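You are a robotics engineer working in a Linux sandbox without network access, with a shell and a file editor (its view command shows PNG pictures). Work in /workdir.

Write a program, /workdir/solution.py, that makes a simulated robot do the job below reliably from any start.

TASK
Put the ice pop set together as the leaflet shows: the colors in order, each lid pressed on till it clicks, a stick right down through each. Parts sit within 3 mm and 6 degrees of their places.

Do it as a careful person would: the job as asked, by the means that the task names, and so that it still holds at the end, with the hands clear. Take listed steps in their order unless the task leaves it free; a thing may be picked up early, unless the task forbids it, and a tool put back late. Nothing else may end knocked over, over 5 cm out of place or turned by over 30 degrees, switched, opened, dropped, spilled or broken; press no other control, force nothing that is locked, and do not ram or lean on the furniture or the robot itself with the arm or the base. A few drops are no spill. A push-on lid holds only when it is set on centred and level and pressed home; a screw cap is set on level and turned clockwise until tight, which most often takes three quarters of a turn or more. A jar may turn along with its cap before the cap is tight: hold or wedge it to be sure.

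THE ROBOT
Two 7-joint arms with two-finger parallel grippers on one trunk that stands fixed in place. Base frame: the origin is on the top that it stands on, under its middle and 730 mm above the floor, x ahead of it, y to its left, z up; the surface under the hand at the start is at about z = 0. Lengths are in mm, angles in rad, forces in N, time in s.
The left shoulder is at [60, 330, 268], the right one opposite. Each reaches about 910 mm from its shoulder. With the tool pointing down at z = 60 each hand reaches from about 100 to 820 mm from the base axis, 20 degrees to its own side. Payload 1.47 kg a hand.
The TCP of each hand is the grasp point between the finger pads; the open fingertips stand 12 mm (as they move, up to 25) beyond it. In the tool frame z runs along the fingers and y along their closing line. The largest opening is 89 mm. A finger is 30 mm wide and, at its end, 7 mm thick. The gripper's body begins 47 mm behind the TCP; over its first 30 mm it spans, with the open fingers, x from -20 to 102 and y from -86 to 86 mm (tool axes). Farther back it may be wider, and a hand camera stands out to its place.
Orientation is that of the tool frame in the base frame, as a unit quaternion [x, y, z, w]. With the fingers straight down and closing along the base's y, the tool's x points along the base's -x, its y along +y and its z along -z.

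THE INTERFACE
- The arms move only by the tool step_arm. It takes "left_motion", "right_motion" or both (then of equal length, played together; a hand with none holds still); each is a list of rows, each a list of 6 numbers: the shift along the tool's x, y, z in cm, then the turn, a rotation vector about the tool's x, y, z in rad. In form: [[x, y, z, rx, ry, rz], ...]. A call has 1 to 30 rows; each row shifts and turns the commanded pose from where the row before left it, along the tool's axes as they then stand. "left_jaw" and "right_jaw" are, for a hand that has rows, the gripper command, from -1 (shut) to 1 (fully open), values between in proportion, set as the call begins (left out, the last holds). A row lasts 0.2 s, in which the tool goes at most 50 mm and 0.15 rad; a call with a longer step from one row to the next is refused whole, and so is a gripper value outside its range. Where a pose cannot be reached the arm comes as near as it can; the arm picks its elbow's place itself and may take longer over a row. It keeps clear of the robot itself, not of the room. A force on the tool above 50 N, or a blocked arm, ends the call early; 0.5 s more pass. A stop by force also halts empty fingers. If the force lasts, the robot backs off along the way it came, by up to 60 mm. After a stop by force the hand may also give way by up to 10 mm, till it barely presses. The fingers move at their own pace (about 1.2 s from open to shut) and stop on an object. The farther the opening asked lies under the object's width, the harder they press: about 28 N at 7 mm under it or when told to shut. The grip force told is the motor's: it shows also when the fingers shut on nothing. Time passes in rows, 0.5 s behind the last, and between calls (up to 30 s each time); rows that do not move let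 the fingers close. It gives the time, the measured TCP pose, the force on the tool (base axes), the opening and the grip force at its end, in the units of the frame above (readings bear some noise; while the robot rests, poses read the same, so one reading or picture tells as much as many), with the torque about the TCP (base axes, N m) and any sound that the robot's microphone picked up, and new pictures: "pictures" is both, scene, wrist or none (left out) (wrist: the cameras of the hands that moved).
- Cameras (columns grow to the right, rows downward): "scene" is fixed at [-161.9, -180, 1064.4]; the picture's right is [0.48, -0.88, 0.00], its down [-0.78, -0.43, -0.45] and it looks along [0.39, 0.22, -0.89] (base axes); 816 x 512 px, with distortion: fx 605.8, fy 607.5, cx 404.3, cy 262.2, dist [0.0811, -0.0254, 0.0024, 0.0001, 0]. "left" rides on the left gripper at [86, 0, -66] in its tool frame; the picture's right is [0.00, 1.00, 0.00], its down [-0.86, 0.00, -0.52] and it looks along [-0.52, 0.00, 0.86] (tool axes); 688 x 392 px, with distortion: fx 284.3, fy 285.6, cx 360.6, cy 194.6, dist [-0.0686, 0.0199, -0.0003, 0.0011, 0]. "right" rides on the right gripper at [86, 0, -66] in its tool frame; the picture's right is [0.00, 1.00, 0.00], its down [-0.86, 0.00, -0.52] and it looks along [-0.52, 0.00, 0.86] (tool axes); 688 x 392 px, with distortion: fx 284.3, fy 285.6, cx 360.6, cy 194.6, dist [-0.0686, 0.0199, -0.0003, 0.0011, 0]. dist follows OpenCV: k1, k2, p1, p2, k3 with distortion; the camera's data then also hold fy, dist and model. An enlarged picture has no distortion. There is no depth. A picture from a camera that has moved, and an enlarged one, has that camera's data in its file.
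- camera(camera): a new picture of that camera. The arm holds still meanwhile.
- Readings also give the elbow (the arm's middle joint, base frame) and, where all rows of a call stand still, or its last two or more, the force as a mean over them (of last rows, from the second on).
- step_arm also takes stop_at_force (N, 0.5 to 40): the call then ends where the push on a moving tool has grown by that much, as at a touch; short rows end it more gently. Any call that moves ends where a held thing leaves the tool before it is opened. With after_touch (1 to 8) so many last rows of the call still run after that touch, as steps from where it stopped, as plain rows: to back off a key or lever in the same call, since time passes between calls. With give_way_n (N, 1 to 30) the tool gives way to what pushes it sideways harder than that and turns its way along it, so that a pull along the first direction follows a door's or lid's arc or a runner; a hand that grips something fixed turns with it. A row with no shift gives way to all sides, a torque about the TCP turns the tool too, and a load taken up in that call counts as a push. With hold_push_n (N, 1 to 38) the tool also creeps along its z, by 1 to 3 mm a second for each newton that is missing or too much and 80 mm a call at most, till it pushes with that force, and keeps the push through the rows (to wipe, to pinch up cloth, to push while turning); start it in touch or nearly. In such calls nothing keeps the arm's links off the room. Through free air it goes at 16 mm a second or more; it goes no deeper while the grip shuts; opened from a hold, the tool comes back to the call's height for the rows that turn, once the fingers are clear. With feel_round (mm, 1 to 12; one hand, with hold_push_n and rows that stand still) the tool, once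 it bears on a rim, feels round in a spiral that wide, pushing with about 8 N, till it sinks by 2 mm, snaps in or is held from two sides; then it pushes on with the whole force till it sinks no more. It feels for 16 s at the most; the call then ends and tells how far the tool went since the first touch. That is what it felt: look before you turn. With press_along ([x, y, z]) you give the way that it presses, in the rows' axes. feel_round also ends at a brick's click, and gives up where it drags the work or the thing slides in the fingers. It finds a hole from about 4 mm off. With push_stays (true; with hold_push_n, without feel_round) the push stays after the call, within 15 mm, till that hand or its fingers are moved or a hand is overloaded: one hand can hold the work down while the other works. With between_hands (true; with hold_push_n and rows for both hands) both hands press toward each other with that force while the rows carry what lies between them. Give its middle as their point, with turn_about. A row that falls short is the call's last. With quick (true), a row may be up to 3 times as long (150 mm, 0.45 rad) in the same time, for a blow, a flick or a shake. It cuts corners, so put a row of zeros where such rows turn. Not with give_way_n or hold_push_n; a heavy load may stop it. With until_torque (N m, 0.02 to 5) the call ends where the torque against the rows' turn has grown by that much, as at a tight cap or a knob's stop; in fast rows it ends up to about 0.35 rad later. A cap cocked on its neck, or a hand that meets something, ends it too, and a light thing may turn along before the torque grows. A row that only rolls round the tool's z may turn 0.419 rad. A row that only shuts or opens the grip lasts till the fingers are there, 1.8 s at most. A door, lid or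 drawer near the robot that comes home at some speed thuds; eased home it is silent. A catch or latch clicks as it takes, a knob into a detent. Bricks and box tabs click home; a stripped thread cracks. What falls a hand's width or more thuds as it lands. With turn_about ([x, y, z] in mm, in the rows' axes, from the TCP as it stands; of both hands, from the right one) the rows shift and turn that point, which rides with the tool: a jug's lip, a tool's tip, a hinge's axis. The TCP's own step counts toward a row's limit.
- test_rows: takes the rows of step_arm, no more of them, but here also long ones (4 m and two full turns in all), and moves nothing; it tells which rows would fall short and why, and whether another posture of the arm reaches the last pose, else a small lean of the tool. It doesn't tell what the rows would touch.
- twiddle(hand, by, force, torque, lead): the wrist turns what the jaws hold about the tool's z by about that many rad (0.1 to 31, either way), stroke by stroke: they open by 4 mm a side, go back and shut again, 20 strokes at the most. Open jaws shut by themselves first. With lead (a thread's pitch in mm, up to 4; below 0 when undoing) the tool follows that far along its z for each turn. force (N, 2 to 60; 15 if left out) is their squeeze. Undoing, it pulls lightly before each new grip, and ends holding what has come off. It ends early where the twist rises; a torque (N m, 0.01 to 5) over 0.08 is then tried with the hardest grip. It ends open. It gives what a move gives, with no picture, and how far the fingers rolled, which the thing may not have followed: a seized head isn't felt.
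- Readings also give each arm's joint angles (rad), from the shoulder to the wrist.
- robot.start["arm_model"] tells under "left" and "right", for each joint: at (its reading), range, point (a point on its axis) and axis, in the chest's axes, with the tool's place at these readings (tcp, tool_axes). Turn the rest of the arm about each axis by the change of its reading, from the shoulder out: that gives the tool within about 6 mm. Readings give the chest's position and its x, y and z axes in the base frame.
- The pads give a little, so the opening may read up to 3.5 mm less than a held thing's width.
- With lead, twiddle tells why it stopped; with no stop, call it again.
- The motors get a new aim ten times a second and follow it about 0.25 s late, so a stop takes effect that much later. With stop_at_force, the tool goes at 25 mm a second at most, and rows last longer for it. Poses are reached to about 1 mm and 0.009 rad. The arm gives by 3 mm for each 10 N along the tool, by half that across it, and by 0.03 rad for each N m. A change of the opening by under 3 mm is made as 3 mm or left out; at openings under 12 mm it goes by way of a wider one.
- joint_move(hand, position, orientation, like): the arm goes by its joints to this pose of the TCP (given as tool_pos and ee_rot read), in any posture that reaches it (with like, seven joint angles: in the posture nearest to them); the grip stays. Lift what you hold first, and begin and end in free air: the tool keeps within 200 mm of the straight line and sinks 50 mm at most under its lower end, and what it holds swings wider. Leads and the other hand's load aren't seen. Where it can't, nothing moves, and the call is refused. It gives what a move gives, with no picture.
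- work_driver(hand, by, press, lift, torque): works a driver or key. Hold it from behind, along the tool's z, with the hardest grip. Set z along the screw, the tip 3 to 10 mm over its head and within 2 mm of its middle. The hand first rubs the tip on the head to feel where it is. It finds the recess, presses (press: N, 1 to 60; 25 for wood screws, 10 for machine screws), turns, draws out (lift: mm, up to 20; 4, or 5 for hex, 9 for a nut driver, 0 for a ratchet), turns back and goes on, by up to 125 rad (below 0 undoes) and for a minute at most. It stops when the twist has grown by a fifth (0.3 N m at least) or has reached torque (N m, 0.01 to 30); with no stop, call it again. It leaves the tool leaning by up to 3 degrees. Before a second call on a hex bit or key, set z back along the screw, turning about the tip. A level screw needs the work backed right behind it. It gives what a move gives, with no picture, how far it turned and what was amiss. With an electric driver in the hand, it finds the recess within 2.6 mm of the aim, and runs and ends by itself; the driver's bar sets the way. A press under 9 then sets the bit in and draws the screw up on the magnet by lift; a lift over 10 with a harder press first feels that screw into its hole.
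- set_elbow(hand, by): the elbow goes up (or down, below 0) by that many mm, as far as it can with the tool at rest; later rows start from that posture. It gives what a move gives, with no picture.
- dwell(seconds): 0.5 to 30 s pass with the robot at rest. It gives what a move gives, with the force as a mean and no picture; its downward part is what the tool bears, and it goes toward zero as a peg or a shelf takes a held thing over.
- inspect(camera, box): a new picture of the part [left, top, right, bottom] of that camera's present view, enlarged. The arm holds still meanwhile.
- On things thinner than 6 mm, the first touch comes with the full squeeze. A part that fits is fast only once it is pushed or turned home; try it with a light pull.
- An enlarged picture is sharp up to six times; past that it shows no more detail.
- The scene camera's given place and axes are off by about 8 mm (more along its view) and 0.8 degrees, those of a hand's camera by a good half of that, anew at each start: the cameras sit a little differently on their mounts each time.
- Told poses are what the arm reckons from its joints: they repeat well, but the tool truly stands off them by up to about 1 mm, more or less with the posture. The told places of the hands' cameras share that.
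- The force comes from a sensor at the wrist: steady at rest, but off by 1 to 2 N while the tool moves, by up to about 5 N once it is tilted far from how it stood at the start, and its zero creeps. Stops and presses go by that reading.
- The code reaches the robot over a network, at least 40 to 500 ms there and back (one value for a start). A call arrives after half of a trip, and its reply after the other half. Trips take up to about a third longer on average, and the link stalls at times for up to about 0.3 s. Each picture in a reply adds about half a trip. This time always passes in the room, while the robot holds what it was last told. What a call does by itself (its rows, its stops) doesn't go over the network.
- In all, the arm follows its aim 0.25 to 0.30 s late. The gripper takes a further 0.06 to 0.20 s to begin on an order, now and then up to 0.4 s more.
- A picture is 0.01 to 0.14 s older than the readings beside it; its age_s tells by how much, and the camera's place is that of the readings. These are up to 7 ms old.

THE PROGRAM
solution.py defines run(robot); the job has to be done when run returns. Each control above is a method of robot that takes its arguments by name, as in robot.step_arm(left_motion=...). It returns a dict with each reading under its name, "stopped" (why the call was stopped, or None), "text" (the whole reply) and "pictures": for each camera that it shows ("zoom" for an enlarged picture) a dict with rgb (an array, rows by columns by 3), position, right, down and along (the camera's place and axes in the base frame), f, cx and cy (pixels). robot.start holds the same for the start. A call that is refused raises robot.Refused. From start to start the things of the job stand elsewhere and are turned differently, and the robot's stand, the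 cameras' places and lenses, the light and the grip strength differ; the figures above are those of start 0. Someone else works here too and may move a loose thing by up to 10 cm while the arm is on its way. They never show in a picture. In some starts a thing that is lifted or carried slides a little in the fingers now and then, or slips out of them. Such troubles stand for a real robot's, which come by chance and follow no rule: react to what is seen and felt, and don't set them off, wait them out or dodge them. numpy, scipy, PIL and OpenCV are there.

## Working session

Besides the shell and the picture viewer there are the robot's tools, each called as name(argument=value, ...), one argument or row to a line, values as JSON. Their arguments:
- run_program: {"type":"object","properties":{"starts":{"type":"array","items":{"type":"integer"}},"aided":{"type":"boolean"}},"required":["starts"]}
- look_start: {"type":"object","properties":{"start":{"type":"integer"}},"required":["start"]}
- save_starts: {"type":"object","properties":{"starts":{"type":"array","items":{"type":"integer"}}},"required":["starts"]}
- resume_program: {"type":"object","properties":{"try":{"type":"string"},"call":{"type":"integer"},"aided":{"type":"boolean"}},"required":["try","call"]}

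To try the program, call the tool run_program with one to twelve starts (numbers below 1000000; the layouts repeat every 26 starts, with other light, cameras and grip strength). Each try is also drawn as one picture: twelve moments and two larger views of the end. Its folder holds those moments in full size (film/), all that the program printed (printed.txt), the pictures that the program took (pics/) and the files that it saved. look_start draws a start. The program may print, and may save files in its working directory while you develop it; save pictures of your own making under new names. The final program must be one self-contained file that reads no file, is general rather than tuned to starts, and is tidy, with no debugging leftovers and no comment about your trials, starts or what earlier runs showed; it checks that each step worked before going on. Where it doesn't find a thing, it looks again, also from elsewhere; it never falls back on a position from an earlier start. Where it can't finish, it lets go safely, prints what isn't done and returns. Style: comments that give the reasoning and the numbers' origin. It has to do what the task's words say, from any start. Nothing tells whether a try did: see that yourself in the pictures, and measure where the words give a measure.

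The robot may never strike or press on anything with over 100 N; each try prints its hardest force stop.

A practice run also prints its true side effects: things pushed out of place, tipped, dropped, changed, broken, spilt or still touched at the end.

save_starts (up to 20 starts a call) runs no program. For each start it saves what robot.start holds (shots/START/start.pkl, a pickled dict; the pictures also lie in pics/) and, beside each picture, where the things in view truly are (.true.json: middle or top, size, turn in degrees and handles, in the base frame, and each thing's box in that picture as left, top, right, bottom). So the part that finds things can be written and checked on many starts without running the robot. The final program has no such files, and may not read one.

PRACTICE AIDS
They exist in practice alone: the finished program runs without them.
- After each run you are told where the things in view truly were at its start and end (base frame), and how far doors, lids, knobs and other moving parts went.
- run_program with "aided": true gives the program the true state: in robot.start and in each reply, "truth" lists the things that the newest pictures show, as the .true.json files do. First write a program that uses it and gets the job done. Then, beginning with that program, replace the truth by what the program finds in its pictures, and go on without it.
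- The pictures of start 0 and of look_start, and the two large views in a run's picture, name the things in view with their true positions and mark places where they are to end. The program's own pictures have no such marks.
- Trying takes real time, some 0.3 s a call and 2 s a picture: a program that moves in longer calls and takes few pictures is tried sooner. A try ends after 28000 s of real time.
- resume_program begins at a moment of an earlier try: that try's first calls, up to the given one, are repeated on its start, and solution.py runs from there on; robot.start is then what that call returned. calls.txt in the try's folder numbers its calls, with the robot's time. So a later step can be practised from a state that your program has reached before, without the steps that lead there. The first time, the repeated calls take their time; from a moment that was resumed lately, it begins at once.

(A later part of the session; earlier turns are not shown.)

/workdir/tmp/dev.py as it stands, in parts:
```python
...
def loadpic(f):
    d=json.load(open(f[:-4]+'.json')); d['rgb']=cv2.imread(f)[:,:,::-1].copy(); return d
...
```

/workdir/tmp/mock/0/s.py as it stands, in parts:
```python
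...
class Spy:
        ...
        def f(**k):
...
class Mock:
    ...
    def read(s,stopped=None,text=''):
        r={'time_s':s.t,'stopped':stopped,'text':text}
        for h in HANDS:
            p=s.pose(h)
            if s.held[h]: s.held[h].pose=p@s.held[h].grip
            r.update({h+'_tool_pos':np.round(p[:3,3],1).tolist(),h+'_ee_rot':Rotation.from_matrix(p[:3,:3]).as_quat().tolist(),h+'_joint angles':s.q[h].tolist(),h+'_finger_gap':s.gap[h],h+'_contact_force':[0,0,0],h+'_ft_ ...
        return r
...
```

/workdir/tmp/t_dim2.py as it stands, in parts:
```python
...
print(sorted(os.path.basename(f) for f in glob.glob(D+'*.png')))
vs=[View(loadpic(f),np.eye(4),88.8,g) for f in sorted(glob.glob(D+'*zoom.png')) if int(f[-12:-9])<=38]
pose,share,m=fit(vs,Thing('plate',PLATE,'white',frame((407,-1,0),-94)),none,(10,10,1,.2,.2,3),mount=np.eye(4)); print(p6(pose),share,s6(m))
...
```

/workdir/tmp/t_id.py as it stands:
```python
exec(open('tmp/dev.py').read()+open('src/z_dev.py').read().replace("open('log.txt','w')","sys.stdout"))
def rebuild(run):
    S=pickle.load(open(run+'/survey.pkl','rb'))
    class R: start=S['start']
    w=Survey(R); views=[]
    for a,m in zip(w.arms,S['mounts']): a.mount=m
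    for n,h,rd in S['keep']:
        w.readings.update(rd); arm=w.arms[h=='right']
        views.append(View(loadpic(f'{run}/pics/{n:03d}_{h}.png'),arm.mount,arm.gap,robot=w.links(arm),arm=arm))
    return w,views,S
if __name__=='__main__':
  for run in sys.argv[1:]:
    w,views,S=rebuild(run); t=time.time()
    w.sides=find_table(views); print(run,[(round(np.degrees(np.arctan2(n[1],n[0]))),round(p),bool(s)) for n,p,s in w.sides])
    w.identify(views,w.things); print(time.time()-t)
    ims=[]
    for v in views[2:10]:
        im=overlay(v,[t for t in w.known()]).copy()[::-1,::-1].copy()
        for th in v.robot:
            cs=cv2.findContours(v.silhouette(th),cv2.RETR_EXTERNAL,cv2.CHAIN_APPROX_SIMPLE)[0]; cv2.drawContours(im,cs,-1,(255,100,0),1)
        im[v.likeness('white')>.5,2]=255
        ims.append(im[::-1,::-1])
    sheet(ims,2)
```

View /workdir/tmp/a.png

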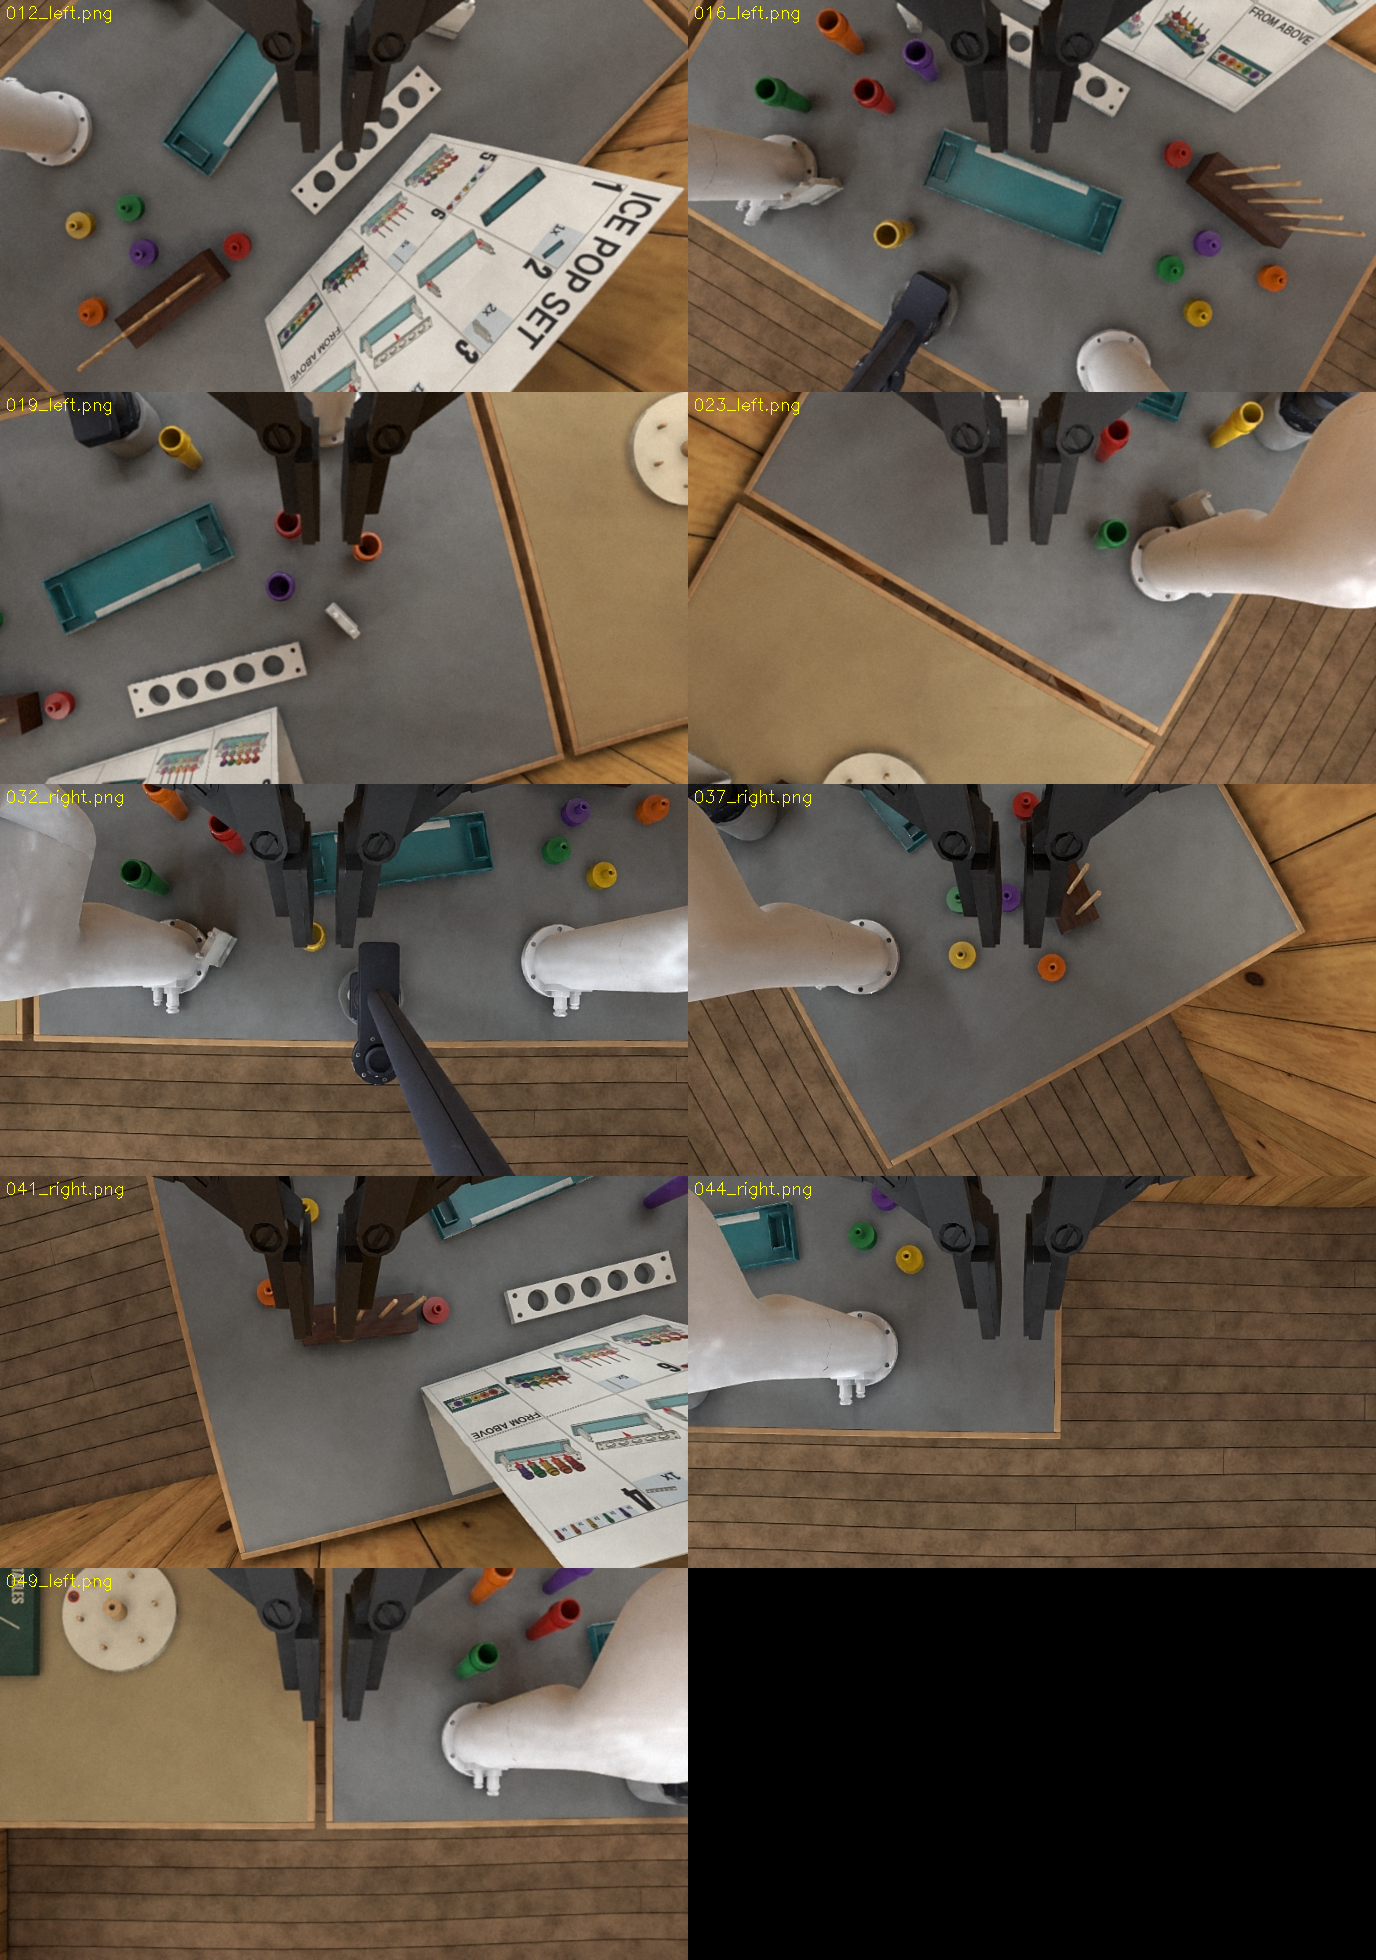

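```bash
cd /workdir && python - <<'E'
s=open('tmp/t_id.py').read()
s=s.replace("for n,h,rd in S['keep']:","fs=sorted(f for f in glob.glob(run+'/pics/*.png') if f.endswith(('left.png','right.png')) and '/000_' not in f)\n    for f,(n,h,rd) in zip(fs,S['keep']):").replace("loadpic(f'{run}/pics/{n:03d}_{h}.png')","loadpic(f)").replace("views[2:10]","[views[k] for k in (2,3,5,6)]")
open('tmp/t_id.py','w').write(s)
E
python tmp/t_id.py runs/012_start6 runs/012_start12 runs/012_start11 | sed 's/, -\?0.0//g'; cat runs/012_start6/calls.txt | head -12 | tr '\n' ';'
```

```text
runs/012_start6 [(45, 495, True), (135, 329, True), (-135, 323, True), (-45, 901, True)]
identify leaflet 0.68 0.44 [422.9, -4.7, 45.8, 29.0]
identify tray 0.76 0.86 [243.5, -137.5, -50.1]
identify stick block 0.79 0.49 [571.5, -261.4, 151.9]
identify rack plate 0.78 0.85 [359.0, -59.0, 146.3]
identify red mold 0.81 0.69 [210.1, 105.5]
identify orange mold 0.65 0.69 [225.0, -336.4]
identify yellow mold 0.73 0.58 [86.6, 74.6]
identify green mold 0.72 0.77 [128.8, -238.1]
identify purple mold 0.75 0.68 [88.7, 196.1]
identify red lid 0.83 0.69 [471.1, -370.7]
identify orange lid 0.38 0.35 [318.8, -537.9]
identify yellow lid 0.71 0.66 [401.6, -502.6]
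identify green lid 0.86 0.71 [417.4, -291.0]
identify purple lid 0.82 0.53 [617.6, -441.4]
identify stand 0.56 0.24 [389.6, 238.1, 144.9]
identify stand 0.63 0.00 [346.4, 191.3, 136.7]
13.73575472831726
runs/012_start12 [(45, 591, True), (135, 226, True), (-135, 225, True), (-45, 984, True)]
identify leaflet 0.65 0.27 [494.0, 52.3, 42.0, 29.0]
identify tray 0.80 0.42 [351.6, -146.7, -48.6]
identify stick block 0.69 0.46 [716.7, -236.7, 149.1]
identify rack plate 0.57 0.32 [466.4, -101.9, 137.8]
identify red mold 0.69 0.43 [134.6, -216.2]
identify orange mold 0.67 0.39 [274.9, -304.3]
identify yellow mold 0.67 0.33 [203.4, 141.5]
identify green mold 0.69 0.34 [100.3, 124.5]
identify purple mold 0.69 0.37 [17.0, -128.9]
identify red lid 0.69 0.22 [514.2, -330.2]
identify orange lid 0.65 0.35 [474.2, -578.2]
identify yellow lid 0.67 0.32 [616.4, -407.9]
identify green lid 0.70 0.17 [398.4, -375.2]
identify purple lid 0.73 0.39 [700.3, -446.1]
identify stand 0.62 0.30 [516.6, -50.1, 25.4]
identify stand 0.47 0.46 [154.2, 8.2, 34.7]
13.361881256103516
runs/012_start11 [(0, 747, True), (90, 579, True), (180, 78, True), (-90, 655, True)]
identify leaflet 0.73 0.58 [534.7, -86.5, 3.0, 29.0]
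identify tray 0.83 0.59 [237.1, -48.3, 99.1]
identify stick block 0.69 0.55 [412.1, -380.1, 82.8]
identify rack plate 0.78 0.80 [452.8, 34.4, 89.8]
identify red mold 0.80 0.70 [247.5, 223.4]
identify orange mold 0.78 0.66 [308.8, 326.0]
identify yellow mold 0.74 0.45 [84.3, 91.2]
identify green mold 0.77 0.61 [177.4, 354.1]
identify purple mold 0.79 0.66 [331.9, 188.1]
identify red lid 0.75 0.83 [426.4, -245.2]
identify orange lid 0.85 0.65 [328.0, -505.3]
identify yellow lid 0.85 0.56 [209.5, -414.1]
identify green lid 0.83 0.69 [250.2, -331.4]
identify purple lid 0.84 0.83 [320.2, -368.3]
identify stand 0.78 0.66 [406.4, 263.3, 119.8]
identify stand 0.53 0.26 [695.0, -264.0, 178.5]
17.43297505378723
1 2.3 s step_arm;2 2.4 s camera;3 4.3 s step_arm;4 4.4 s camera;5 6.6 s joint_move;6 8.4 s joint_move;7 10.2 s joint_move;8 15.9 s joint_move;9 17.0 s dwell;10 17.1 s camera;11 18.4 s joint_move;12 20.4 s joint_move;
```

```bash
cd /workdir && ls && wc -l src/*.py && cat build.sh && cat src/a_geometry.py
```

```text
build.sh
lib0.py
pics
probe.py
runs
shots
solution.py
src
start0
tmp
  260 src/a_geometry.py
  213 src/b_vision.py
  157 src/c_fitting.py
   81 src/d_finding.py
  211 src/e_arms.py
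  229 src/f_robot.py
  165 src/g_survey.py
   31 src/z_dev.py
 1347 total
#!/bin/bash
cd /workdir; cat src/[a-y]_*.py src/z_dev.py $1 > solution.py; python -m pyflakes solution.py 2>/dev/null; python -c "import ast;ast.parse(open('solution.py').read())"; wc -l solution.py
"""Puts the ice pop set together: stands, rack plate, molds, lids, sticks, as on the leaflet.

Everything is found by fitting models of the parts to the hand cameras' pictures. The two arms
disagree by a millimetre or more, so the hand that carries a part also measures its seat.
Lengths are in mm, angles in degrees (joint angles in rad), poses are 4 x 4 matrices.
"""
import copy
import itertools

import cv2
import numpy as np
from scipy import ndimage
from scipy.sparse.csgraph import dijkstra
from scipy.spatial.transform import Rotation

HANDS = ("left", "right")
UP = np.array([0.0, 0.0, 1.0])


class Trouble(Exception):
    """A step did not work; the message says which."""


# ---------------------------------------------------------------------------------------------
# Frames
# ---------------------------------------------------------------------------------------------

def frame(at=(0, 0, 0), yaw=0.0, pitch=0.0, roll=0.0):
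    pose = np.eye(4)
    pose[:3, :3] = Rotation.from_euler("ZYX", [yaw, pitch, roll], degrees=True).as_matrix()
    pose[:3, 3] = at
    return pose


def screw(step):
    """The pose of six numbers: a shift and a rotation vector."""
    pose = np.eye(4)
    pose[:3, :3] = Rotation.from_rotvec(step[3:], degrees=True).as_matrix()
    pose[:3, 3] = step[:3]
    return pose


def inverse(pose):
    return np.linalg.inv(pose)


def carry(pose, points):
    return np.asarray(points, float) @ pose[:3, :3].T + pose[:3, 3]


def shifted(pose, by):
    return frame(by) @ pose


def yaw_of(pose):
    return np.degrees(np.arctan2(pose[1, 0], pose[0, 0]))


def lean_of(pose):
    """The angle between the pose's z and straight up."""
    return np.degrees(np.arccos(np.clip(pose[2, 2], -1, 1)))


def distance(a, b):
    return np.linalg.norm(a[:3, 3] - b[:3, 3])


def angle_between(a, b):
    return np.degrees(Rotation.from_matrix(a[:3, :3].T @ b[:3, :3]).magnitude())


def wrapped(angle, period=360.0):
    return (angle + period / 2) % period - period / 2


def unit(vectors):
    return vectors / np.maximum(np.linalg.norm(vectors, axis=-1, keepdims=True), 1e-9)


def tool_down(at, yaw=0.0, tilt=0.0):
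    """Fingers down. At yaw 0 the camera is on the -x side; at tilt 31 it looks straight down."""
    return frame(at, yaw, 180.0 + tilt)


# ---------------------------------------------------------------------------------------------
# Shapes: unions of convex pieces, for outlines in pictures and for clearance
# ---------------------------------------------------------------------------------------------

class Piece:
    """A convex piece: its corners, and what encloses it: a box of these half sizes, grown
    sideways by radius and then to all sides by padding."""

    def __init__(self, corners, middle, half, radius=0.0, padding=0.0):
        self.corners = np.array(corners, float)
        self.middle = np.array(middle, float)
        self.size = np.array([*half, radius, padding], float)


def box(x, y, z):
    spans = np.array([x, y, z], float)
    return Piece(list(itertools.product(*spans)), spans.mean(1), abs(np.diff(spans))[:, 0] / 2)


def ring(radius, z, centre=(0, 0), count=40):
    turn = np.arange(count) * 2 * np.pi / count
    return np.c_[centre[0] + radius * np.cos(turn), centre[1] + radius * np.sin(turn),
                 np.full(count, float(z))]


def lathe(*profile, centre=(0, 0)):
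    """A turned piece from a convex profile of (radius, z)."""
    radii, heights = np.array(profile, float).T
    return Piece(np.vstack([ring(r, z, centre) for r, z in profile]),
                 (*centre, (heights.min() + heights.max()) / 2),
                 (0, 0, np.ptp(heights) / 2), radii.max())


def outline(x, y, z):
    """A level rectangle, counter-clockwise from above."""
    return np.array([[x[0], y[0], z], [x[1], y[0], z], [x[1], y[1], z], [x[0], y[1], z]], float)


class Shape:
    """pieces make the silhouette; marks are (paint, loop): level loops of edges inside it,
    with that paint to their left as seen from above; holes are loops that one sees through."""

    def __init__(self, pieces, marks=(), holes=(), period=0.0, silhouette=True, blind=None):
        self.pieces, self.marks, self.holes = pieces, marks, holes
        self.period = period            # it looks the same after this turn; 0 if it is round
        self.silhouette = silhouette    # whether its edges include the silhouette's
        self.blind = blind              # tells which edge points cannot be trusted
        self.corners = np.vstack([piece.corners for piece in pieces])
        self.low, self.high = self.corners.min(0), self.corners.max(0)
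        self.middle = (self.low + self.high) / 2
        self.radius = np.linalg.norm(self.corners - self.middle, axis=1).max()


class Thing:
    """A part or a piece of the room. grip is its pose in the tool while a hand holds it."""

    def __init__(self, name, shape, paint=None, pose=None):
        self.name, self.shape, self.paint, self.pose = name, shape, paint, pose
        self.grip = None
        self.seated = False

    def at(self, pose):
        return Thing(self.name, self.shape, self.paint, pose)

    @property
    def middle(self):
        return carry(self.pose, self.shape.middle)


def capsule(start, end, radius):
    """A thing with round ends between two points."""
    length = np.linalg.norm(np.subtract(end, start))
    ball = [(radius * np.cos(a), radius * np.sin(a)) for a in np.radians([0, 40, 75])]
    corners = [ring(r, z, count=10) for r, h in ball for z in (-h, length + h)]
    corners += [ring(radius, z, count=10) for z in np.arange(60, length, 60)]
    pose = frame(start)
    pose[:3, :3] = Rotation.align_vectors([np.subtract(end, start)], [UP])[0].as_matrix()
    piece = Piece(np.vstack(corners), (0, 0, length / 2), (0, 0, length / 2), padding=radius)
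    return Thing("robot", Shape([piece]), pose=pose)


class Solids:
    """The prisms round the pieces of some things; tells how far points are from them."""

    def __init__(self, things):
        pieces = [(thing.pose, piece) for thing in things for piece in thing.shape.pieces]
        self.poses = np.array([pose for pose, _ in pieces]).reshape(-1, 4, 4)
        self.middles = np.array([carry(pose, piece.middle) for pose, piece in pieces]).reshape(-1, 3)
        self.sizes = np.array([piece.size for _, piece in pieces]).reshape(-1, 5)
        halves = self.sizes[:, :3] + self.sizes[:, 3:4] * (1, 1, 0) + self.sizes[:, 4:]
        self.extents = (abs(self.poses[:, :3, :3]) @ halves[..., None])[..., 0]

    def distance(self, points, within=60.0):
        """Distances beyond within are told as within; inside a prism they are below zero."""
        flat = points.reshape(-1, 3)
        nearest = np.full(len(flat), float(within))
        columns = np.ascontiguousarray(flat.T)
        lows, highs = self.middles - self.extents - within, self.middles + self.extents + within
        for k in np.flatnonzero((lows < flat.max(0)).all(1) & (highs > flat.min(0)).all(1)):
            near = np.flatnonzero(((columns > lows[k, :, None]) & (columns < highs[k, :, None])).all(0))
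            x, y, z = (abs((flat[near] - self.middles[k]) @ self.poses[k, :3, :3]) - self.sizes[k, :3]).T
            side = (np.hypot(np.maximum(x, 0), np.maximum(y, 0))
                    + np.minimum(np.maximum(x, y), 0) - self.sizes[k, 3])
            gap = (np.hypot(np.maximum(side, 0), np.maximum(z, 0))
                   + np.minimum(np.maximum(side, z), 0) - self.sizes[k, 4])
            nearest[near] = np.minimum(nearest[near], gap)
        return nearest.reshape(points.shape[:-1])

    def hide(self, points, eye, step=4.0):
        """Whether the way from each point to the eye is blocked."""
        if not len(points):
            return np.zeros(0, bool)
        ways = eye - points
        lengths = np.linalg.norm(ways, axis=1)[:, None]
        along = np.minimum(np.arange(step + 1, lengths.max(), step), lengths - 20) / lengths
        return (self.distance(points[:, None] + along[..., None] * ways[:, None], 3.0) < 1.5).any(1)


# The parts' sizes come from enlarged pictures of them, taken from several sides. Each has its
# origin in the middle of its underside. The tray's white strip is on its -y side, so along its
# +x the colours follow as the leaflet's view from above shows them.
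COLOURS = ("red", "orange", "yellow", "green", "purple")
PITCH = 50.0                    # between the molds
SOCKET_X, PEG_Y = 138.0, 17.0   # the stands' places in the tray, their pegs' places on them
TRAY_FLOOR, SOCKET_TOP = 4.0, 18.0
STAND_TOP, PEG_TOP = 68.0, 82.0
PLATE_TOP = 10.0
COLLAR_UNDERSIDE, COLLAR_TOP, MOLD_TOP = 62.0, 66.0, 80.0
LID_DECK, LID_TOP = 12.0, 24.0
STICK_LENGTH, STICK_PITCH = 135.0, 36.0
BLOCK_TOP, BLOCK_HOLE_FLOOR = 30.0, 5.0

STRIP = outline((-100, 100), (-45.5, -33.5), TRAY_FLOOR + 0.4)
TRAY = Shape([box((-160, 160), (-50, 50), (0, 12))]
             + [box((x - 13.5, x + 13.5), (-31.5, 31.5), (4, SOCKET_TOP))
                for x in (-SOCKET_X, SOCKET_X)],
             marks=[("white", STRIP)], holes=[STRIP], period=360,
             # The rim may hide the strip's outer edge, and white labels cover the wall beside it.
             blind=lambda p: (p[:, 1] < -43) & (p[:, 2] < 11) & ((p[:, 2] > 1) | (abs(p[:, 0]) > 96)))
STAND = Shape([box((-10, 10), (-28, 28), (0, 16)), box((-6, 6), (-28, 28), (16, STAND_TOP))]
              + [lathe((3.5, STAND_TOP), (3.5, 80.8), (2.3, PEG_TOP), centre=(0, y))
                 for y in (-PEG_Y, PEG_Y)],
              marks=[("white", outline((-5.8, 5.8), (-27.8, 27.8), STAND_TOP))], period=180)
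PLATE_HOLES = ([ring(18.23, PLATE_TOP, (PITCH * i, 0))[::-1] for i in range(-2, 3)]
               + [ring(4.2, PLATE_TOP, (x, y), 16)[::-1]
                  for x in (-SOCKET_X, SOCKET_X) for y in (-PEG_Y, PEG_Y)])
PLATE = Shape([box((-150, 150), (-28, 28), (0, PLATE_TOP))],
              marks=[("white", loop) for loop in
                     PLATE_HOLES + [outline((-150, 150), (-28.1, 28.1), PLATE_TOP)]],
              holes=PLATE_HOLES[:5], period=180, silhouette=False)
MOLD = Shape([lathe((13.2, 0), (18.15, COLLAR_UNDERSIDE)),
              lathe((21.5, COLLAR_UNDERSIDE), (21.5, COLLAR_TOP)),
              lathe((18.5, COLLAR_TOP), (18.5, 79), (17.5, MOLD_TOP))],
             marks=[("light", ring(14.95, MOLD_TOP)[::-1])])
LID = Shape([lathe((22.15, 0), (22.15, LID_DECK)), lathe((8, LID_DECK), (8, LID_TOP))],
            marks=[("light", ring(3.5, 22, count=20)[::-1])])
STICK = Shape([lathe((2.4, 0), (3, 0.6), (3, STICK_LENGTH - 0.6), (2.4, STICK_LENGTH))])
BLOCK = Shape([box((-93, 93), (-30, 30), (0, BLOCK_TOP))], period=180)
# The leaflet's board, 300 up its slope; it leans back by 29 degrees, toward its frame's +x.
BOARD = Shape([box((0, 4), (-202, 202), (0, 302))], period=360)
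BOARD_LEAN = 29.0


def fingertip_reach(gap):
    """How far the fingertips stand beyond the TCP: they swing on links 55 mm long."""
    return np.sqrt(55.0 ** 2 - (gap / 2 - 9.0) ** 2) - 30.0


def finger_shape(gap):
    """Pads, their backs, knuckles and links, in the tool frame."""
    tip = fingertip_reach(gap)
    return Shape([box((-wide, wide), (side * (gap / 2 + inner), side * (gap / 2 + outer)),
                      (tip - start, tip - end))
                  for side in (-1, 1) for wide, inner, outer, start, end in
                  ((15, 0, 7, 40, 0), (10, 5, 12, 45, 14), (13, 0, 17, 58, 39),
                   (13, -4, 32, 75, 53))])
```

```bash
cd /workdir && cat src/b_vision.py src/c_fitting.py
```

```text
# ---------------------------------------------------------------------------------------------
# Pictures
# ---------------------------------------------------------------------------------------------

# Each paint's hue and how far it strays in light and shade, once the table is made gray.
HUES = {"red": (1, 9), "orange": (22, 8), "yellow": (46, 11), "green": (135, 22),
        "purple": (272, 25), "teal": (186, 18), "brown": (18, 14), "wood": (30, 12)}
TOOL_TO_CAMERA = frame((86.5, 0, -67), 0, -31.1) @ frame(yaw=90)   # as the robot tells it


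def smoothstep(values, low, high):
    return np.clip((values - low) / (high - low), 0, 1)


class View:
    """A picture with its camera. mount is the camera's true pose in its told one; gray is the
    table's colour, which a wide picture measures for itself."""

    def __init__(self, picture, mount, gap, gray=None, robot=(), arm=None):
        self.arm = arm
        self.robot = list(robot)        # the robot's own links as they stood, which may be in view
        self.told = np.eye(4)
        axes = np.column_stack([picture[name] for name in ("right", "down", "along")])
        self.told[:3, :3] = Rotation.from_matrix(axes).as_matrix()
        self.told[:3, 3] = picture["position"]
        self.focal = np.array([picture["f"], picture.get("fy", picture["f"])])
        self.centre = np.array([picture["cx"], picture["cy"]])
        self.lens = np.array(picture.get("dist", np.zeros(5)), float)
        self.height, self.width = picture["rgb"].shape[:2]
        self.fingers = finger_shape(gap)
        self.tool = self.told @ inverse(TOOL_TO_CAMERA)
        self.remount(mount)
        self.clear = ~cv2.dilate(self.draw(self.fingers, self.tool),
                                 np.ones((3, 3)), iterations=int(self.focal[0] / 30)).astype(bool)
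        rgb = cv2.GaussianBlur(picture["rgb"].astype(np.float32), (0, 0), 0.8)
        self.gray = self._table_colour(rgb) if gray is None else gray
        self.rgb = rgb / self.gray.astype(np.float32)          # the table is now about (1, 1, 1)
        self.hue, self.saturation, self.value = cv2.split(cv2.cvtColor(self.rgb, cv2.COLOR_RGB2HSV))
        self._maps = {}

    def remount(self, mount):
        self.pose = self.told @ mount
        self.eye = self.pose[:3, 3]

    def from_tool(self, tool):
        """The same camera with the tool elsewhere, to tell what it would see from there."""
        view = copy.copy(self)
        view.told = tool @ TOOL_TO_CAMERA
        view.remount(np.eye(4))
        return view

    def sees(self, points, obstacles, step):
        pixels = self.project(points)
        seen = sample(self.clear.astype(np.uint8), pixels[None])[0] > 0
        seen[seen] = ~obstacles.hide(points[seen], self.eye, step)
        return seen

    def _table_colour(self, rgb):
        """The table is the commonest gray; the paper is twice as light, the fingers are black."""
        pixels = rgb[self.clear][::7]
        top = pixels.max(1)
        grays = pixels[(np.ptp(pixels, axis=1) < 0.26 * top) & (top > 45) & (top < 165)]
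        if len(grays) < 100:
            return np.full(3, 100.0)
        level = grays.mean(1)
        return np.median(grays[abs(level / np.percentile(level, 40) - 1) < 0.25], axis=0)

    def project(self, points):
        local = (points - self.eye) @ self.pose[:3, :3]
        x, y = np.moveaxis(local[..., :2] / np.maximum(local[..., 2:], 5.0), -1, 0)
        k1, k2, p1, p2 = self.lens[:4]
        r = np.minimum(x * x + y * y, 2.5)      # the lens formula holds within the picture only
        gain = 1 + r * (k1 + r * k2)
        bent = np.stack([x * gain + 2 * p1 * x * y * (r < 2.5) + p2 * (r + 2 * x * x) * (r < 2.5),
                         y * gain + p1 * (r + 2 * y * y) * (r < 2.5) + 2 * p2 * x * y * (r < 2.5)], -1)
        return bent * self.focal + self.centre

    def onto(self, pixels, z):
        """Where the pixels' rays meet the level z."""
        matrix = np.array([[self.focal[0], 0, self.centre[0]], [0, self.focal[1], self.centre[1]],
                           [0, 0, 1]])
        flat = cv2.undistortPoints(np.array(pixels, float).reshape(-1, 1, 2), matrix, self.lens)
        rays = np.c_[flat[:, 0], np.ones(len(flat))] @ self.pose[:3, :3].T
        return self.eye + rays * ((z - self.eye[2]) / np.minimum(rays[:, 2], -1e-3))[:, None]

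    def inside(self, pixels, margin=0):
        return ((pixels >= margin) & (pixels <= (self.width - 1 - margin,
                                                 self.height - 1 - margin))).all(-1)

    def scale_at(self, point):
        """Pixels to the mm at that point."""
        return self.focal[0] / max((point - self.eye) @ self.pose[:3, 2], 30.0)

    def draw(self, shape, pose, window=None):
        """The shape's silhouette as a mask of the picture, or of a (left, top, right, bottom)."""
        left, top, right, bottom = window or (0, 0, self.width, self.height)
        mask = np.zeros((bottom - top, right - left), np.uint8)
        loops = [(piece.corners, 1) for piece in shape.pieces] + [(h, 0) for h in shape.holes]
        for corners, paint in loops:
            pixels = self._in_front(carry(pose, corners))
            if len(pixels):
                hull = cv2.convexHull(np.rint((pixels - (left, top)) * 16).astype(np.int32))
                cv2.fillConvexPoly(mask, hull, paint, shift=4)
        return mask

    def _in_front(self, points):
        """The pixels of those points that are in front of the camera."""
        return np.clip(self.project(points[(points - self.eye) @ self.pose[:3, 2] > 5]), -8000, 8000)

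    def silhouette(self, thing):
        return self.draw(thing.shape, thing.pose)

    def window(self, thing, grow=0.0):
        """(left, top, right, bottom) round the thing within the picture; None if out of view."""
        pixels = self._in_front(carry(thing.pose, thing.shape.corners))
        if not len(pixels):
            return None
        margin = grow * np.ptp(pixels, axis=0).min() + 3
        low = np.maximum(pixels.min(0) - margin, 0).astype(int)
        high = np.minimum(pixels.max(0) + margin, (self.width, self.height)).astype(int)
        return (*low.tolist(), *high.tolist()) if (high - low > 4).all() else None

    def _hue_match(self, paint):
        hue, spread = HUES[paint]
        return 1 / (1 + (wrapped(self.hue - hue) / (1.2 * spread)) ** 4)

    def likeness(self, paint):
        """How much each pixel looks like that paint, from 0 to 1."""
        if ("likeness", paint) not in self._maps:
            if paint == "white":
                # White in shade is no lighter than the table in the light, so compare it with
                # the table close by.
                table = self.table_mask().astype(np.float32)
                nearby = ((cv2.GaussianBlur(table * self.value, (0, 0), 9) + 0.01)
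                          / (cv2.GaussianBlur(table, (0, 0), 9) + 0.01))
                like = smoothstep(self.value / nearby, 1.12, 1.4) * smoothstep(-self.saturation, -0.3, -0.2)
            else:
                like = self._hue_match(paint) * smoothstep(self.value, 0.08, 0.16)
                if paint == "brown":
                    like *= smoothstep(self.saturation, 0.2, 0.35) * smoothstep(-self.value, -1.15, -0.85)
                elif paint in COLOURS[:3]:
                    like *= smoothstep(self.saturation, 0.35, 0.5)
                else:
                    like *= smoothstep(self.saturation, 0.2, 0.35)
            self._maps["likeness", paint] = like.astype(np.float32)
        return self._maps["likeness", paint]

    def slopes(self, paint, blur, coarse):
        """The height of steps in that paint, along the columns and along the rows. The likeness
        ignores shading, which suits a coarse search; the plain amount puts edges where they are."""
        key = "slopes", paint, blur, coarse
        if key not in self._maps:
            if paint == "light":
                amount = self.value
            elif paint == "wood":
                amount = cv2.merge([self.value, 2 * self.saturation * self.value])
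            elif paint == "white":
                amount = self.rgb.min(2)
            elif coarse:
                amount = self.likeness(paint)
            else:
                amount = self._hue_match(paint) * self.saturation * self.value
            amount = cv2.GaussianBlur(amount.astype(np.float32), (0, 0), blur)
            self._maps[key] = np.dstack(np.gradient(amount, axis=(1, 0))) * np.float32(2.5 * np.hypot(blur, 1))
        return self._maps[key]

    def table_mask(self):
        level = cv2.GaussianBlur(self.value, (0, 0), 1.2)
        slope = np.hypot(*np.gradient(np.log(level + 0.05)))
        plain = (self.saturation < 0.2) & (level > 0.45) & (slope < 0.025) & self.clear
        labels, count = ndimage.label(plain)
        ids = 1 + np.flatnonzero(np.bincount(labels.ravel(), minlength=count + 1)[1:] > 1500)
        if not len(ids):
            return np.zeros_like(plain)
        return np.isin(labels, ids[np.array(ndimage.median(level, labels, ids)) < 1.22])


def find_table(views):
    """The gray table's four edges, from its wooden rim, as (outward normal, distance from the
    origin, whether it was seen). For an edge out of view, the distance is that of the farthest
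    bit of table in view."""
    tops, rims = [], []
    for view in views:
        table = view.table_mask()
        wood = (abs(wrapped(view.hue - 30)) < 14) & (view.saturation > 0.3) & (view.value > 0.9)
        beside = cv2.dilate(table.astype(np.uint8), np.ones((11, 11))).astype(bool)
        first = wood & ~cv2.erode(wood.astype(np.uint8), np.ones((3, 3))).astype(bool)
        for found, mask, stride in ((tops, table, 23), (rims, first & beside & view.clear, 1)):
            pixels = np.argwhere(mask)[::stride, ::-1]
            if len(pixels):
                points = view.onto(pixels, 0.0)
                found.append(points[np.linalg.norm(points - view.eye, axis=1) < 1100, :2])
    if not tops or not rims:
        return []
    tops, rims = np.vstack(tops), np.vstack(rims)

    def edge(angle):
        """The count of rim points on the best line with little table beyond it, and its place."""
        normal = np.array([np.cos(np.radians(angle)), np.sin(np.radians(angle))])
        most, bound = np.percentile(tops @ normal, [88, 98])
        counts, places = np.histogram(rims @ normal, np.arange(most, bound + 300, 4.0))
        counts = np.convolve(counts, [1, 2, 1], "same")
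        return counts.max(), places[counts.argmax()], normal, bound

    square = max(np.arange(0, 90, 0.5),
                 key=lambda angle: sum(edge(angle + 90 * k)[0] ** 2 for k in range(4)))
    sides = []
    for angle in square + 90 * np.arange(4):
        count, place, normal, bound = edge(angle)
        sides.append((np.r_[normal, 0.0], place if count > 60 else bound, count > 60))
    return sides


# ---------------------------------------------------------------------------------------------
# Measuring: a part's edges are fitted to those in the pictures
# ---------------------------------------------------------------------------------------------

def sample(image, pixels, outside=0.0):
    """The image at an array of pixels (rows x columns x 2), interpolated."""
    return cv2.remap(image, pixels.astype(np.float32), None, cv2.INTER_LINEAR,
                     borderMode=cv2.BORDER_CONSTANT, borderValue=[outside] * 4)


class Edges:
    """Points on the edges that a view should show of a thing: where they lie on the thing, the
    way inward in the picture and the paint that lies that way."""

    def __init__(self, view, thing, others):
        shape, pose = thing.shape, thing.pose
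        loops = [(paint, loop, False) for paint, loop in shape.marks]
        for piece in shape.pieces if shape.silhouette else ():
            pixels = view.project(carry(pose, piece.corners)).astype(np.float32)
            order = cv2.convexHull(pixels, clockwise=True, returnPoints=False)[:, 0]
            loops.append((thing.paint, piece.corners[order], True))
        covered = view.draw(shape, pose)
        spacing = max(1.0, 3.0 / view.scale_at(thing.middle))
        points, normals, paints = [], [], []
        for paint, loop, is_silhouette in loops:
            loop = np.vstack([loop, loop[:1]])
            run = np.r_[0, np.cumsum(np.linalg.norm(np.diff(loop, axis=0), axis=1))]
            stops = np.arange(spacing / 2, run[-1], max(spacing, run[-1] / 300))
            here, ahead = (np.column_stack([np.interp(stops + by, run, c) for c in loop.T])
                           for by in (0, 0.02))
            pixels = view.project(carry(pose, here))
            way = view.project(carry(pose, ahead)) - pixels
            inward = unit(way)[:, ::-1] * (1, -1)
            keep = view.inside(pixels, 6) & (sample(view.clear.astype(np.uint8), pixels[None])[0] > 0)
            keep &= np.linalg.norm(way, axis=1) > 0.004 * view.scale_at(thing.middle)   # not end on
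            if is_silhouette:
                keep &= sample(covered, (pixels - 2.5 * inward)[None])[0] == 0
            points.append(here[keep])
            normals.append(inward[keep])
            paints += [paint] * int(keep.sum())
        points, normals = np.vstack(points), np.vstack(normals)
        keep = ~others.hide(carry(pose, points), view.eye)
        if shape.blind:
            keep &= ~shape.blind(points)
        self.view, self.points, self.normals = view, points[keep], normals[keep]
        self.paints = np.array(paints, dtype=str)[keep]

    def steps(self, pixels, blur, coarse=False):
        """By how much the paint rises inward, at rows of trial pixels for the points."""
        rise = np.zeros(pixels.shape[:2], np.float32)
        for paint in set(self.paints):
            mine = self.paints == paint
            slopes = sample(self.view.slopes(paint, blur, coarse), pixels[:, mine])
            half = slopes.shape[2] // 2
            across = (slopes[..., :half] * self.normals[mine, :1]
                      + slopes[..., half:] * self.normals[mine, 1:])
            rise[:, mine] = across[..., 0] if half == 1 else np.linalg.norm(across, axis=2)
        return rise

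    def match(self, pose, reach):
        """Looks up to reach pixels to both sides for the true edge; near ones count for more."""
        pixels = self.view.project(carry(pose, self.points))
        offsets = np.arange(-reach - 1, reach + 1.01, 0.5)
        rise = self.steps(pixels + offsets[:, None, None] * self.normals, 0.8)
        before, here, after = rise[:-2], rise[1:-1], rise[2:]
        merit = here * ((here >= before) & (here > after)) / (1 + (offsets[1:-1, None] / reach * 2) ** 2)
        pick = merit.argmax(0), np.arange(len(pixels))
        bend = np.minimum(before[pick] - 2 * here[pick] + after[pick], -1e-6)
        found = offsets[1:-1][pick[0]] + 0.25 * (before[pick] - after[pick]) / bend
        self.found = pixels + np.clip(found, -reach - 1, reach + 1)[:, None] * self.normals
        self.weight = smoothstep(here[pick], 0.02, 0.08) * (merit[pick] > 0)

    def misses(self, pose):
        return ((self.view.project(carry(pose, self.points)) - self.found) * self.normals).sum(1)


class Doubt:
    """How far a thing may be from its pose: standard deviations along and round the axes of a
    frame. By default that is the thing's own frame."""

    def __init__(self, thing, spread, about=None):
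        self.spread = np.maximum(np.array(spread, float), 1e-3)
        self.about = thing.pose if about is None else about
        self.within = inverse(self.about) @ thing.pose

    def pose(self, step):
        return self.about @ screw(step) @ self.within


def snap(edges, doubt):
    """The step within the doubt that lays most edge points on edges: a random search that
    narrows round its best, on ever sharper pictures. It needs no close first guess."""
    random = np.random.default_rng(0)
    best = np.zeros(6)
    for narrowing in (1.6, 0.45, 0.15):
        def pixels_at(step):
            return edges.view.project(carry(doubt.pose(step), edges.points))
        pixels = pixels_at(best)
        flow = np.array([pixels_at(best + 0.1 * change) - pixels for change in np.diag(doubt.spread)]) * 10
        trials = random.normal(0, narrowing, (900, 6)) * (np.arange(900) > 0)[:, None]
        blur = np.clip(0.2 * narrowing * np.sqrt((flow ** 2).sum((0, 2)).mean()), 1.0, 8.0)
        rise = edges.steps(pixels + np.tensordot(trials, flow, 1), round(blur), coarse=True)
        doubtful = ((best / doubt.spread + trials) ** 2).sum(1)
        best = best + trials[(np.sqrt(np.maximum(rise, 0)).mean(1) - 0.002 * doubtful).argmax()] * doubt.spread
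    return best


def fit(views, thing, others, spread, about=None, mount=None):
    """Gives the thing's pose and the share of its edge that lies on an edge of the pictures.
    With mount, the camera's mount is fitted as well and comes as a third result."""
    doubt = Doubt(thing, spread, about)
    scale = np.r_[doubt.spread, [3.0] * 3, [0.6] * 3][:6 if mount is None else 12]
    state = np.zeros(len(scale))
    groups = []
    for view in views:
        edges = Edges(view, thing, others)
        if len(edges.points) >= 15:
            loose = doubt if mount is None else Doubt(thing, (5, 5, 3, 0.5, 0.5, 1.5))
            step = snap(edges, loose)
            edges = Edges(view, thing.at(loose.pose(step)), others)
            if len(edges.points) >= 15:
                edges.match(loose.pose(step), 4)
                groups.append(edges)
                state[:6] = step if mount is None else 0
    if not groups:
        return (thing.pose, 0.0) + (() if mount is None else (mount,))

    def misses(state):
        if mount is not None:
            for view in views:
                view.remount(mount @ screw(state[6:]))
        pose = doubt.pose(state[:6])
        return np.concatenate([edges.misses(pose) for edges in groups])

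    for tolerances in ((6, 3, 1.5), (1.5, 1, 0.8), (0.8, 0.8, 0.8)):
        weight = np.concatenate([edges.weight for edges in groups])
        for tolerance in tolerances:
            now = misses(state)
            slope = np.column_stack([misses(state + 0.01 * change) - now for change in np.diag(scale)]) * 100
            # Neighbouring points err together, so ten of them count as one of half a pixel.
            trust = weight / (1 + (now / tolerance) ** 2) * 0.4
            state = state - scale * np.linalg.solve(slope.T * trust @ slope + np.eye(len(scale)),
                                                    slope.T * trust @ now + state / scale)
        misses(state)
        pose = doubt.pose(state[:6])
        groups = [edges for edges in (Edges(edges.view, thing.at(pose), others) for edges in groups)
                  if len(edges.points)]
        if not groups:
            return (thing.pose, 0.0) + (() if mount is None else (mount,))
        for edges in groups:
            edges.match(pose, 3)
    share = np.concatenate([edges.weight * (abs(edges.misses(pose))
                                            < 0.8 + 0.2 * edges.view.scale_at(thing.middle))
                            for edges in groups]).mean()
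    return (pose, share) + (() if mount is None else (mount @ screw(state[6:]),))
```

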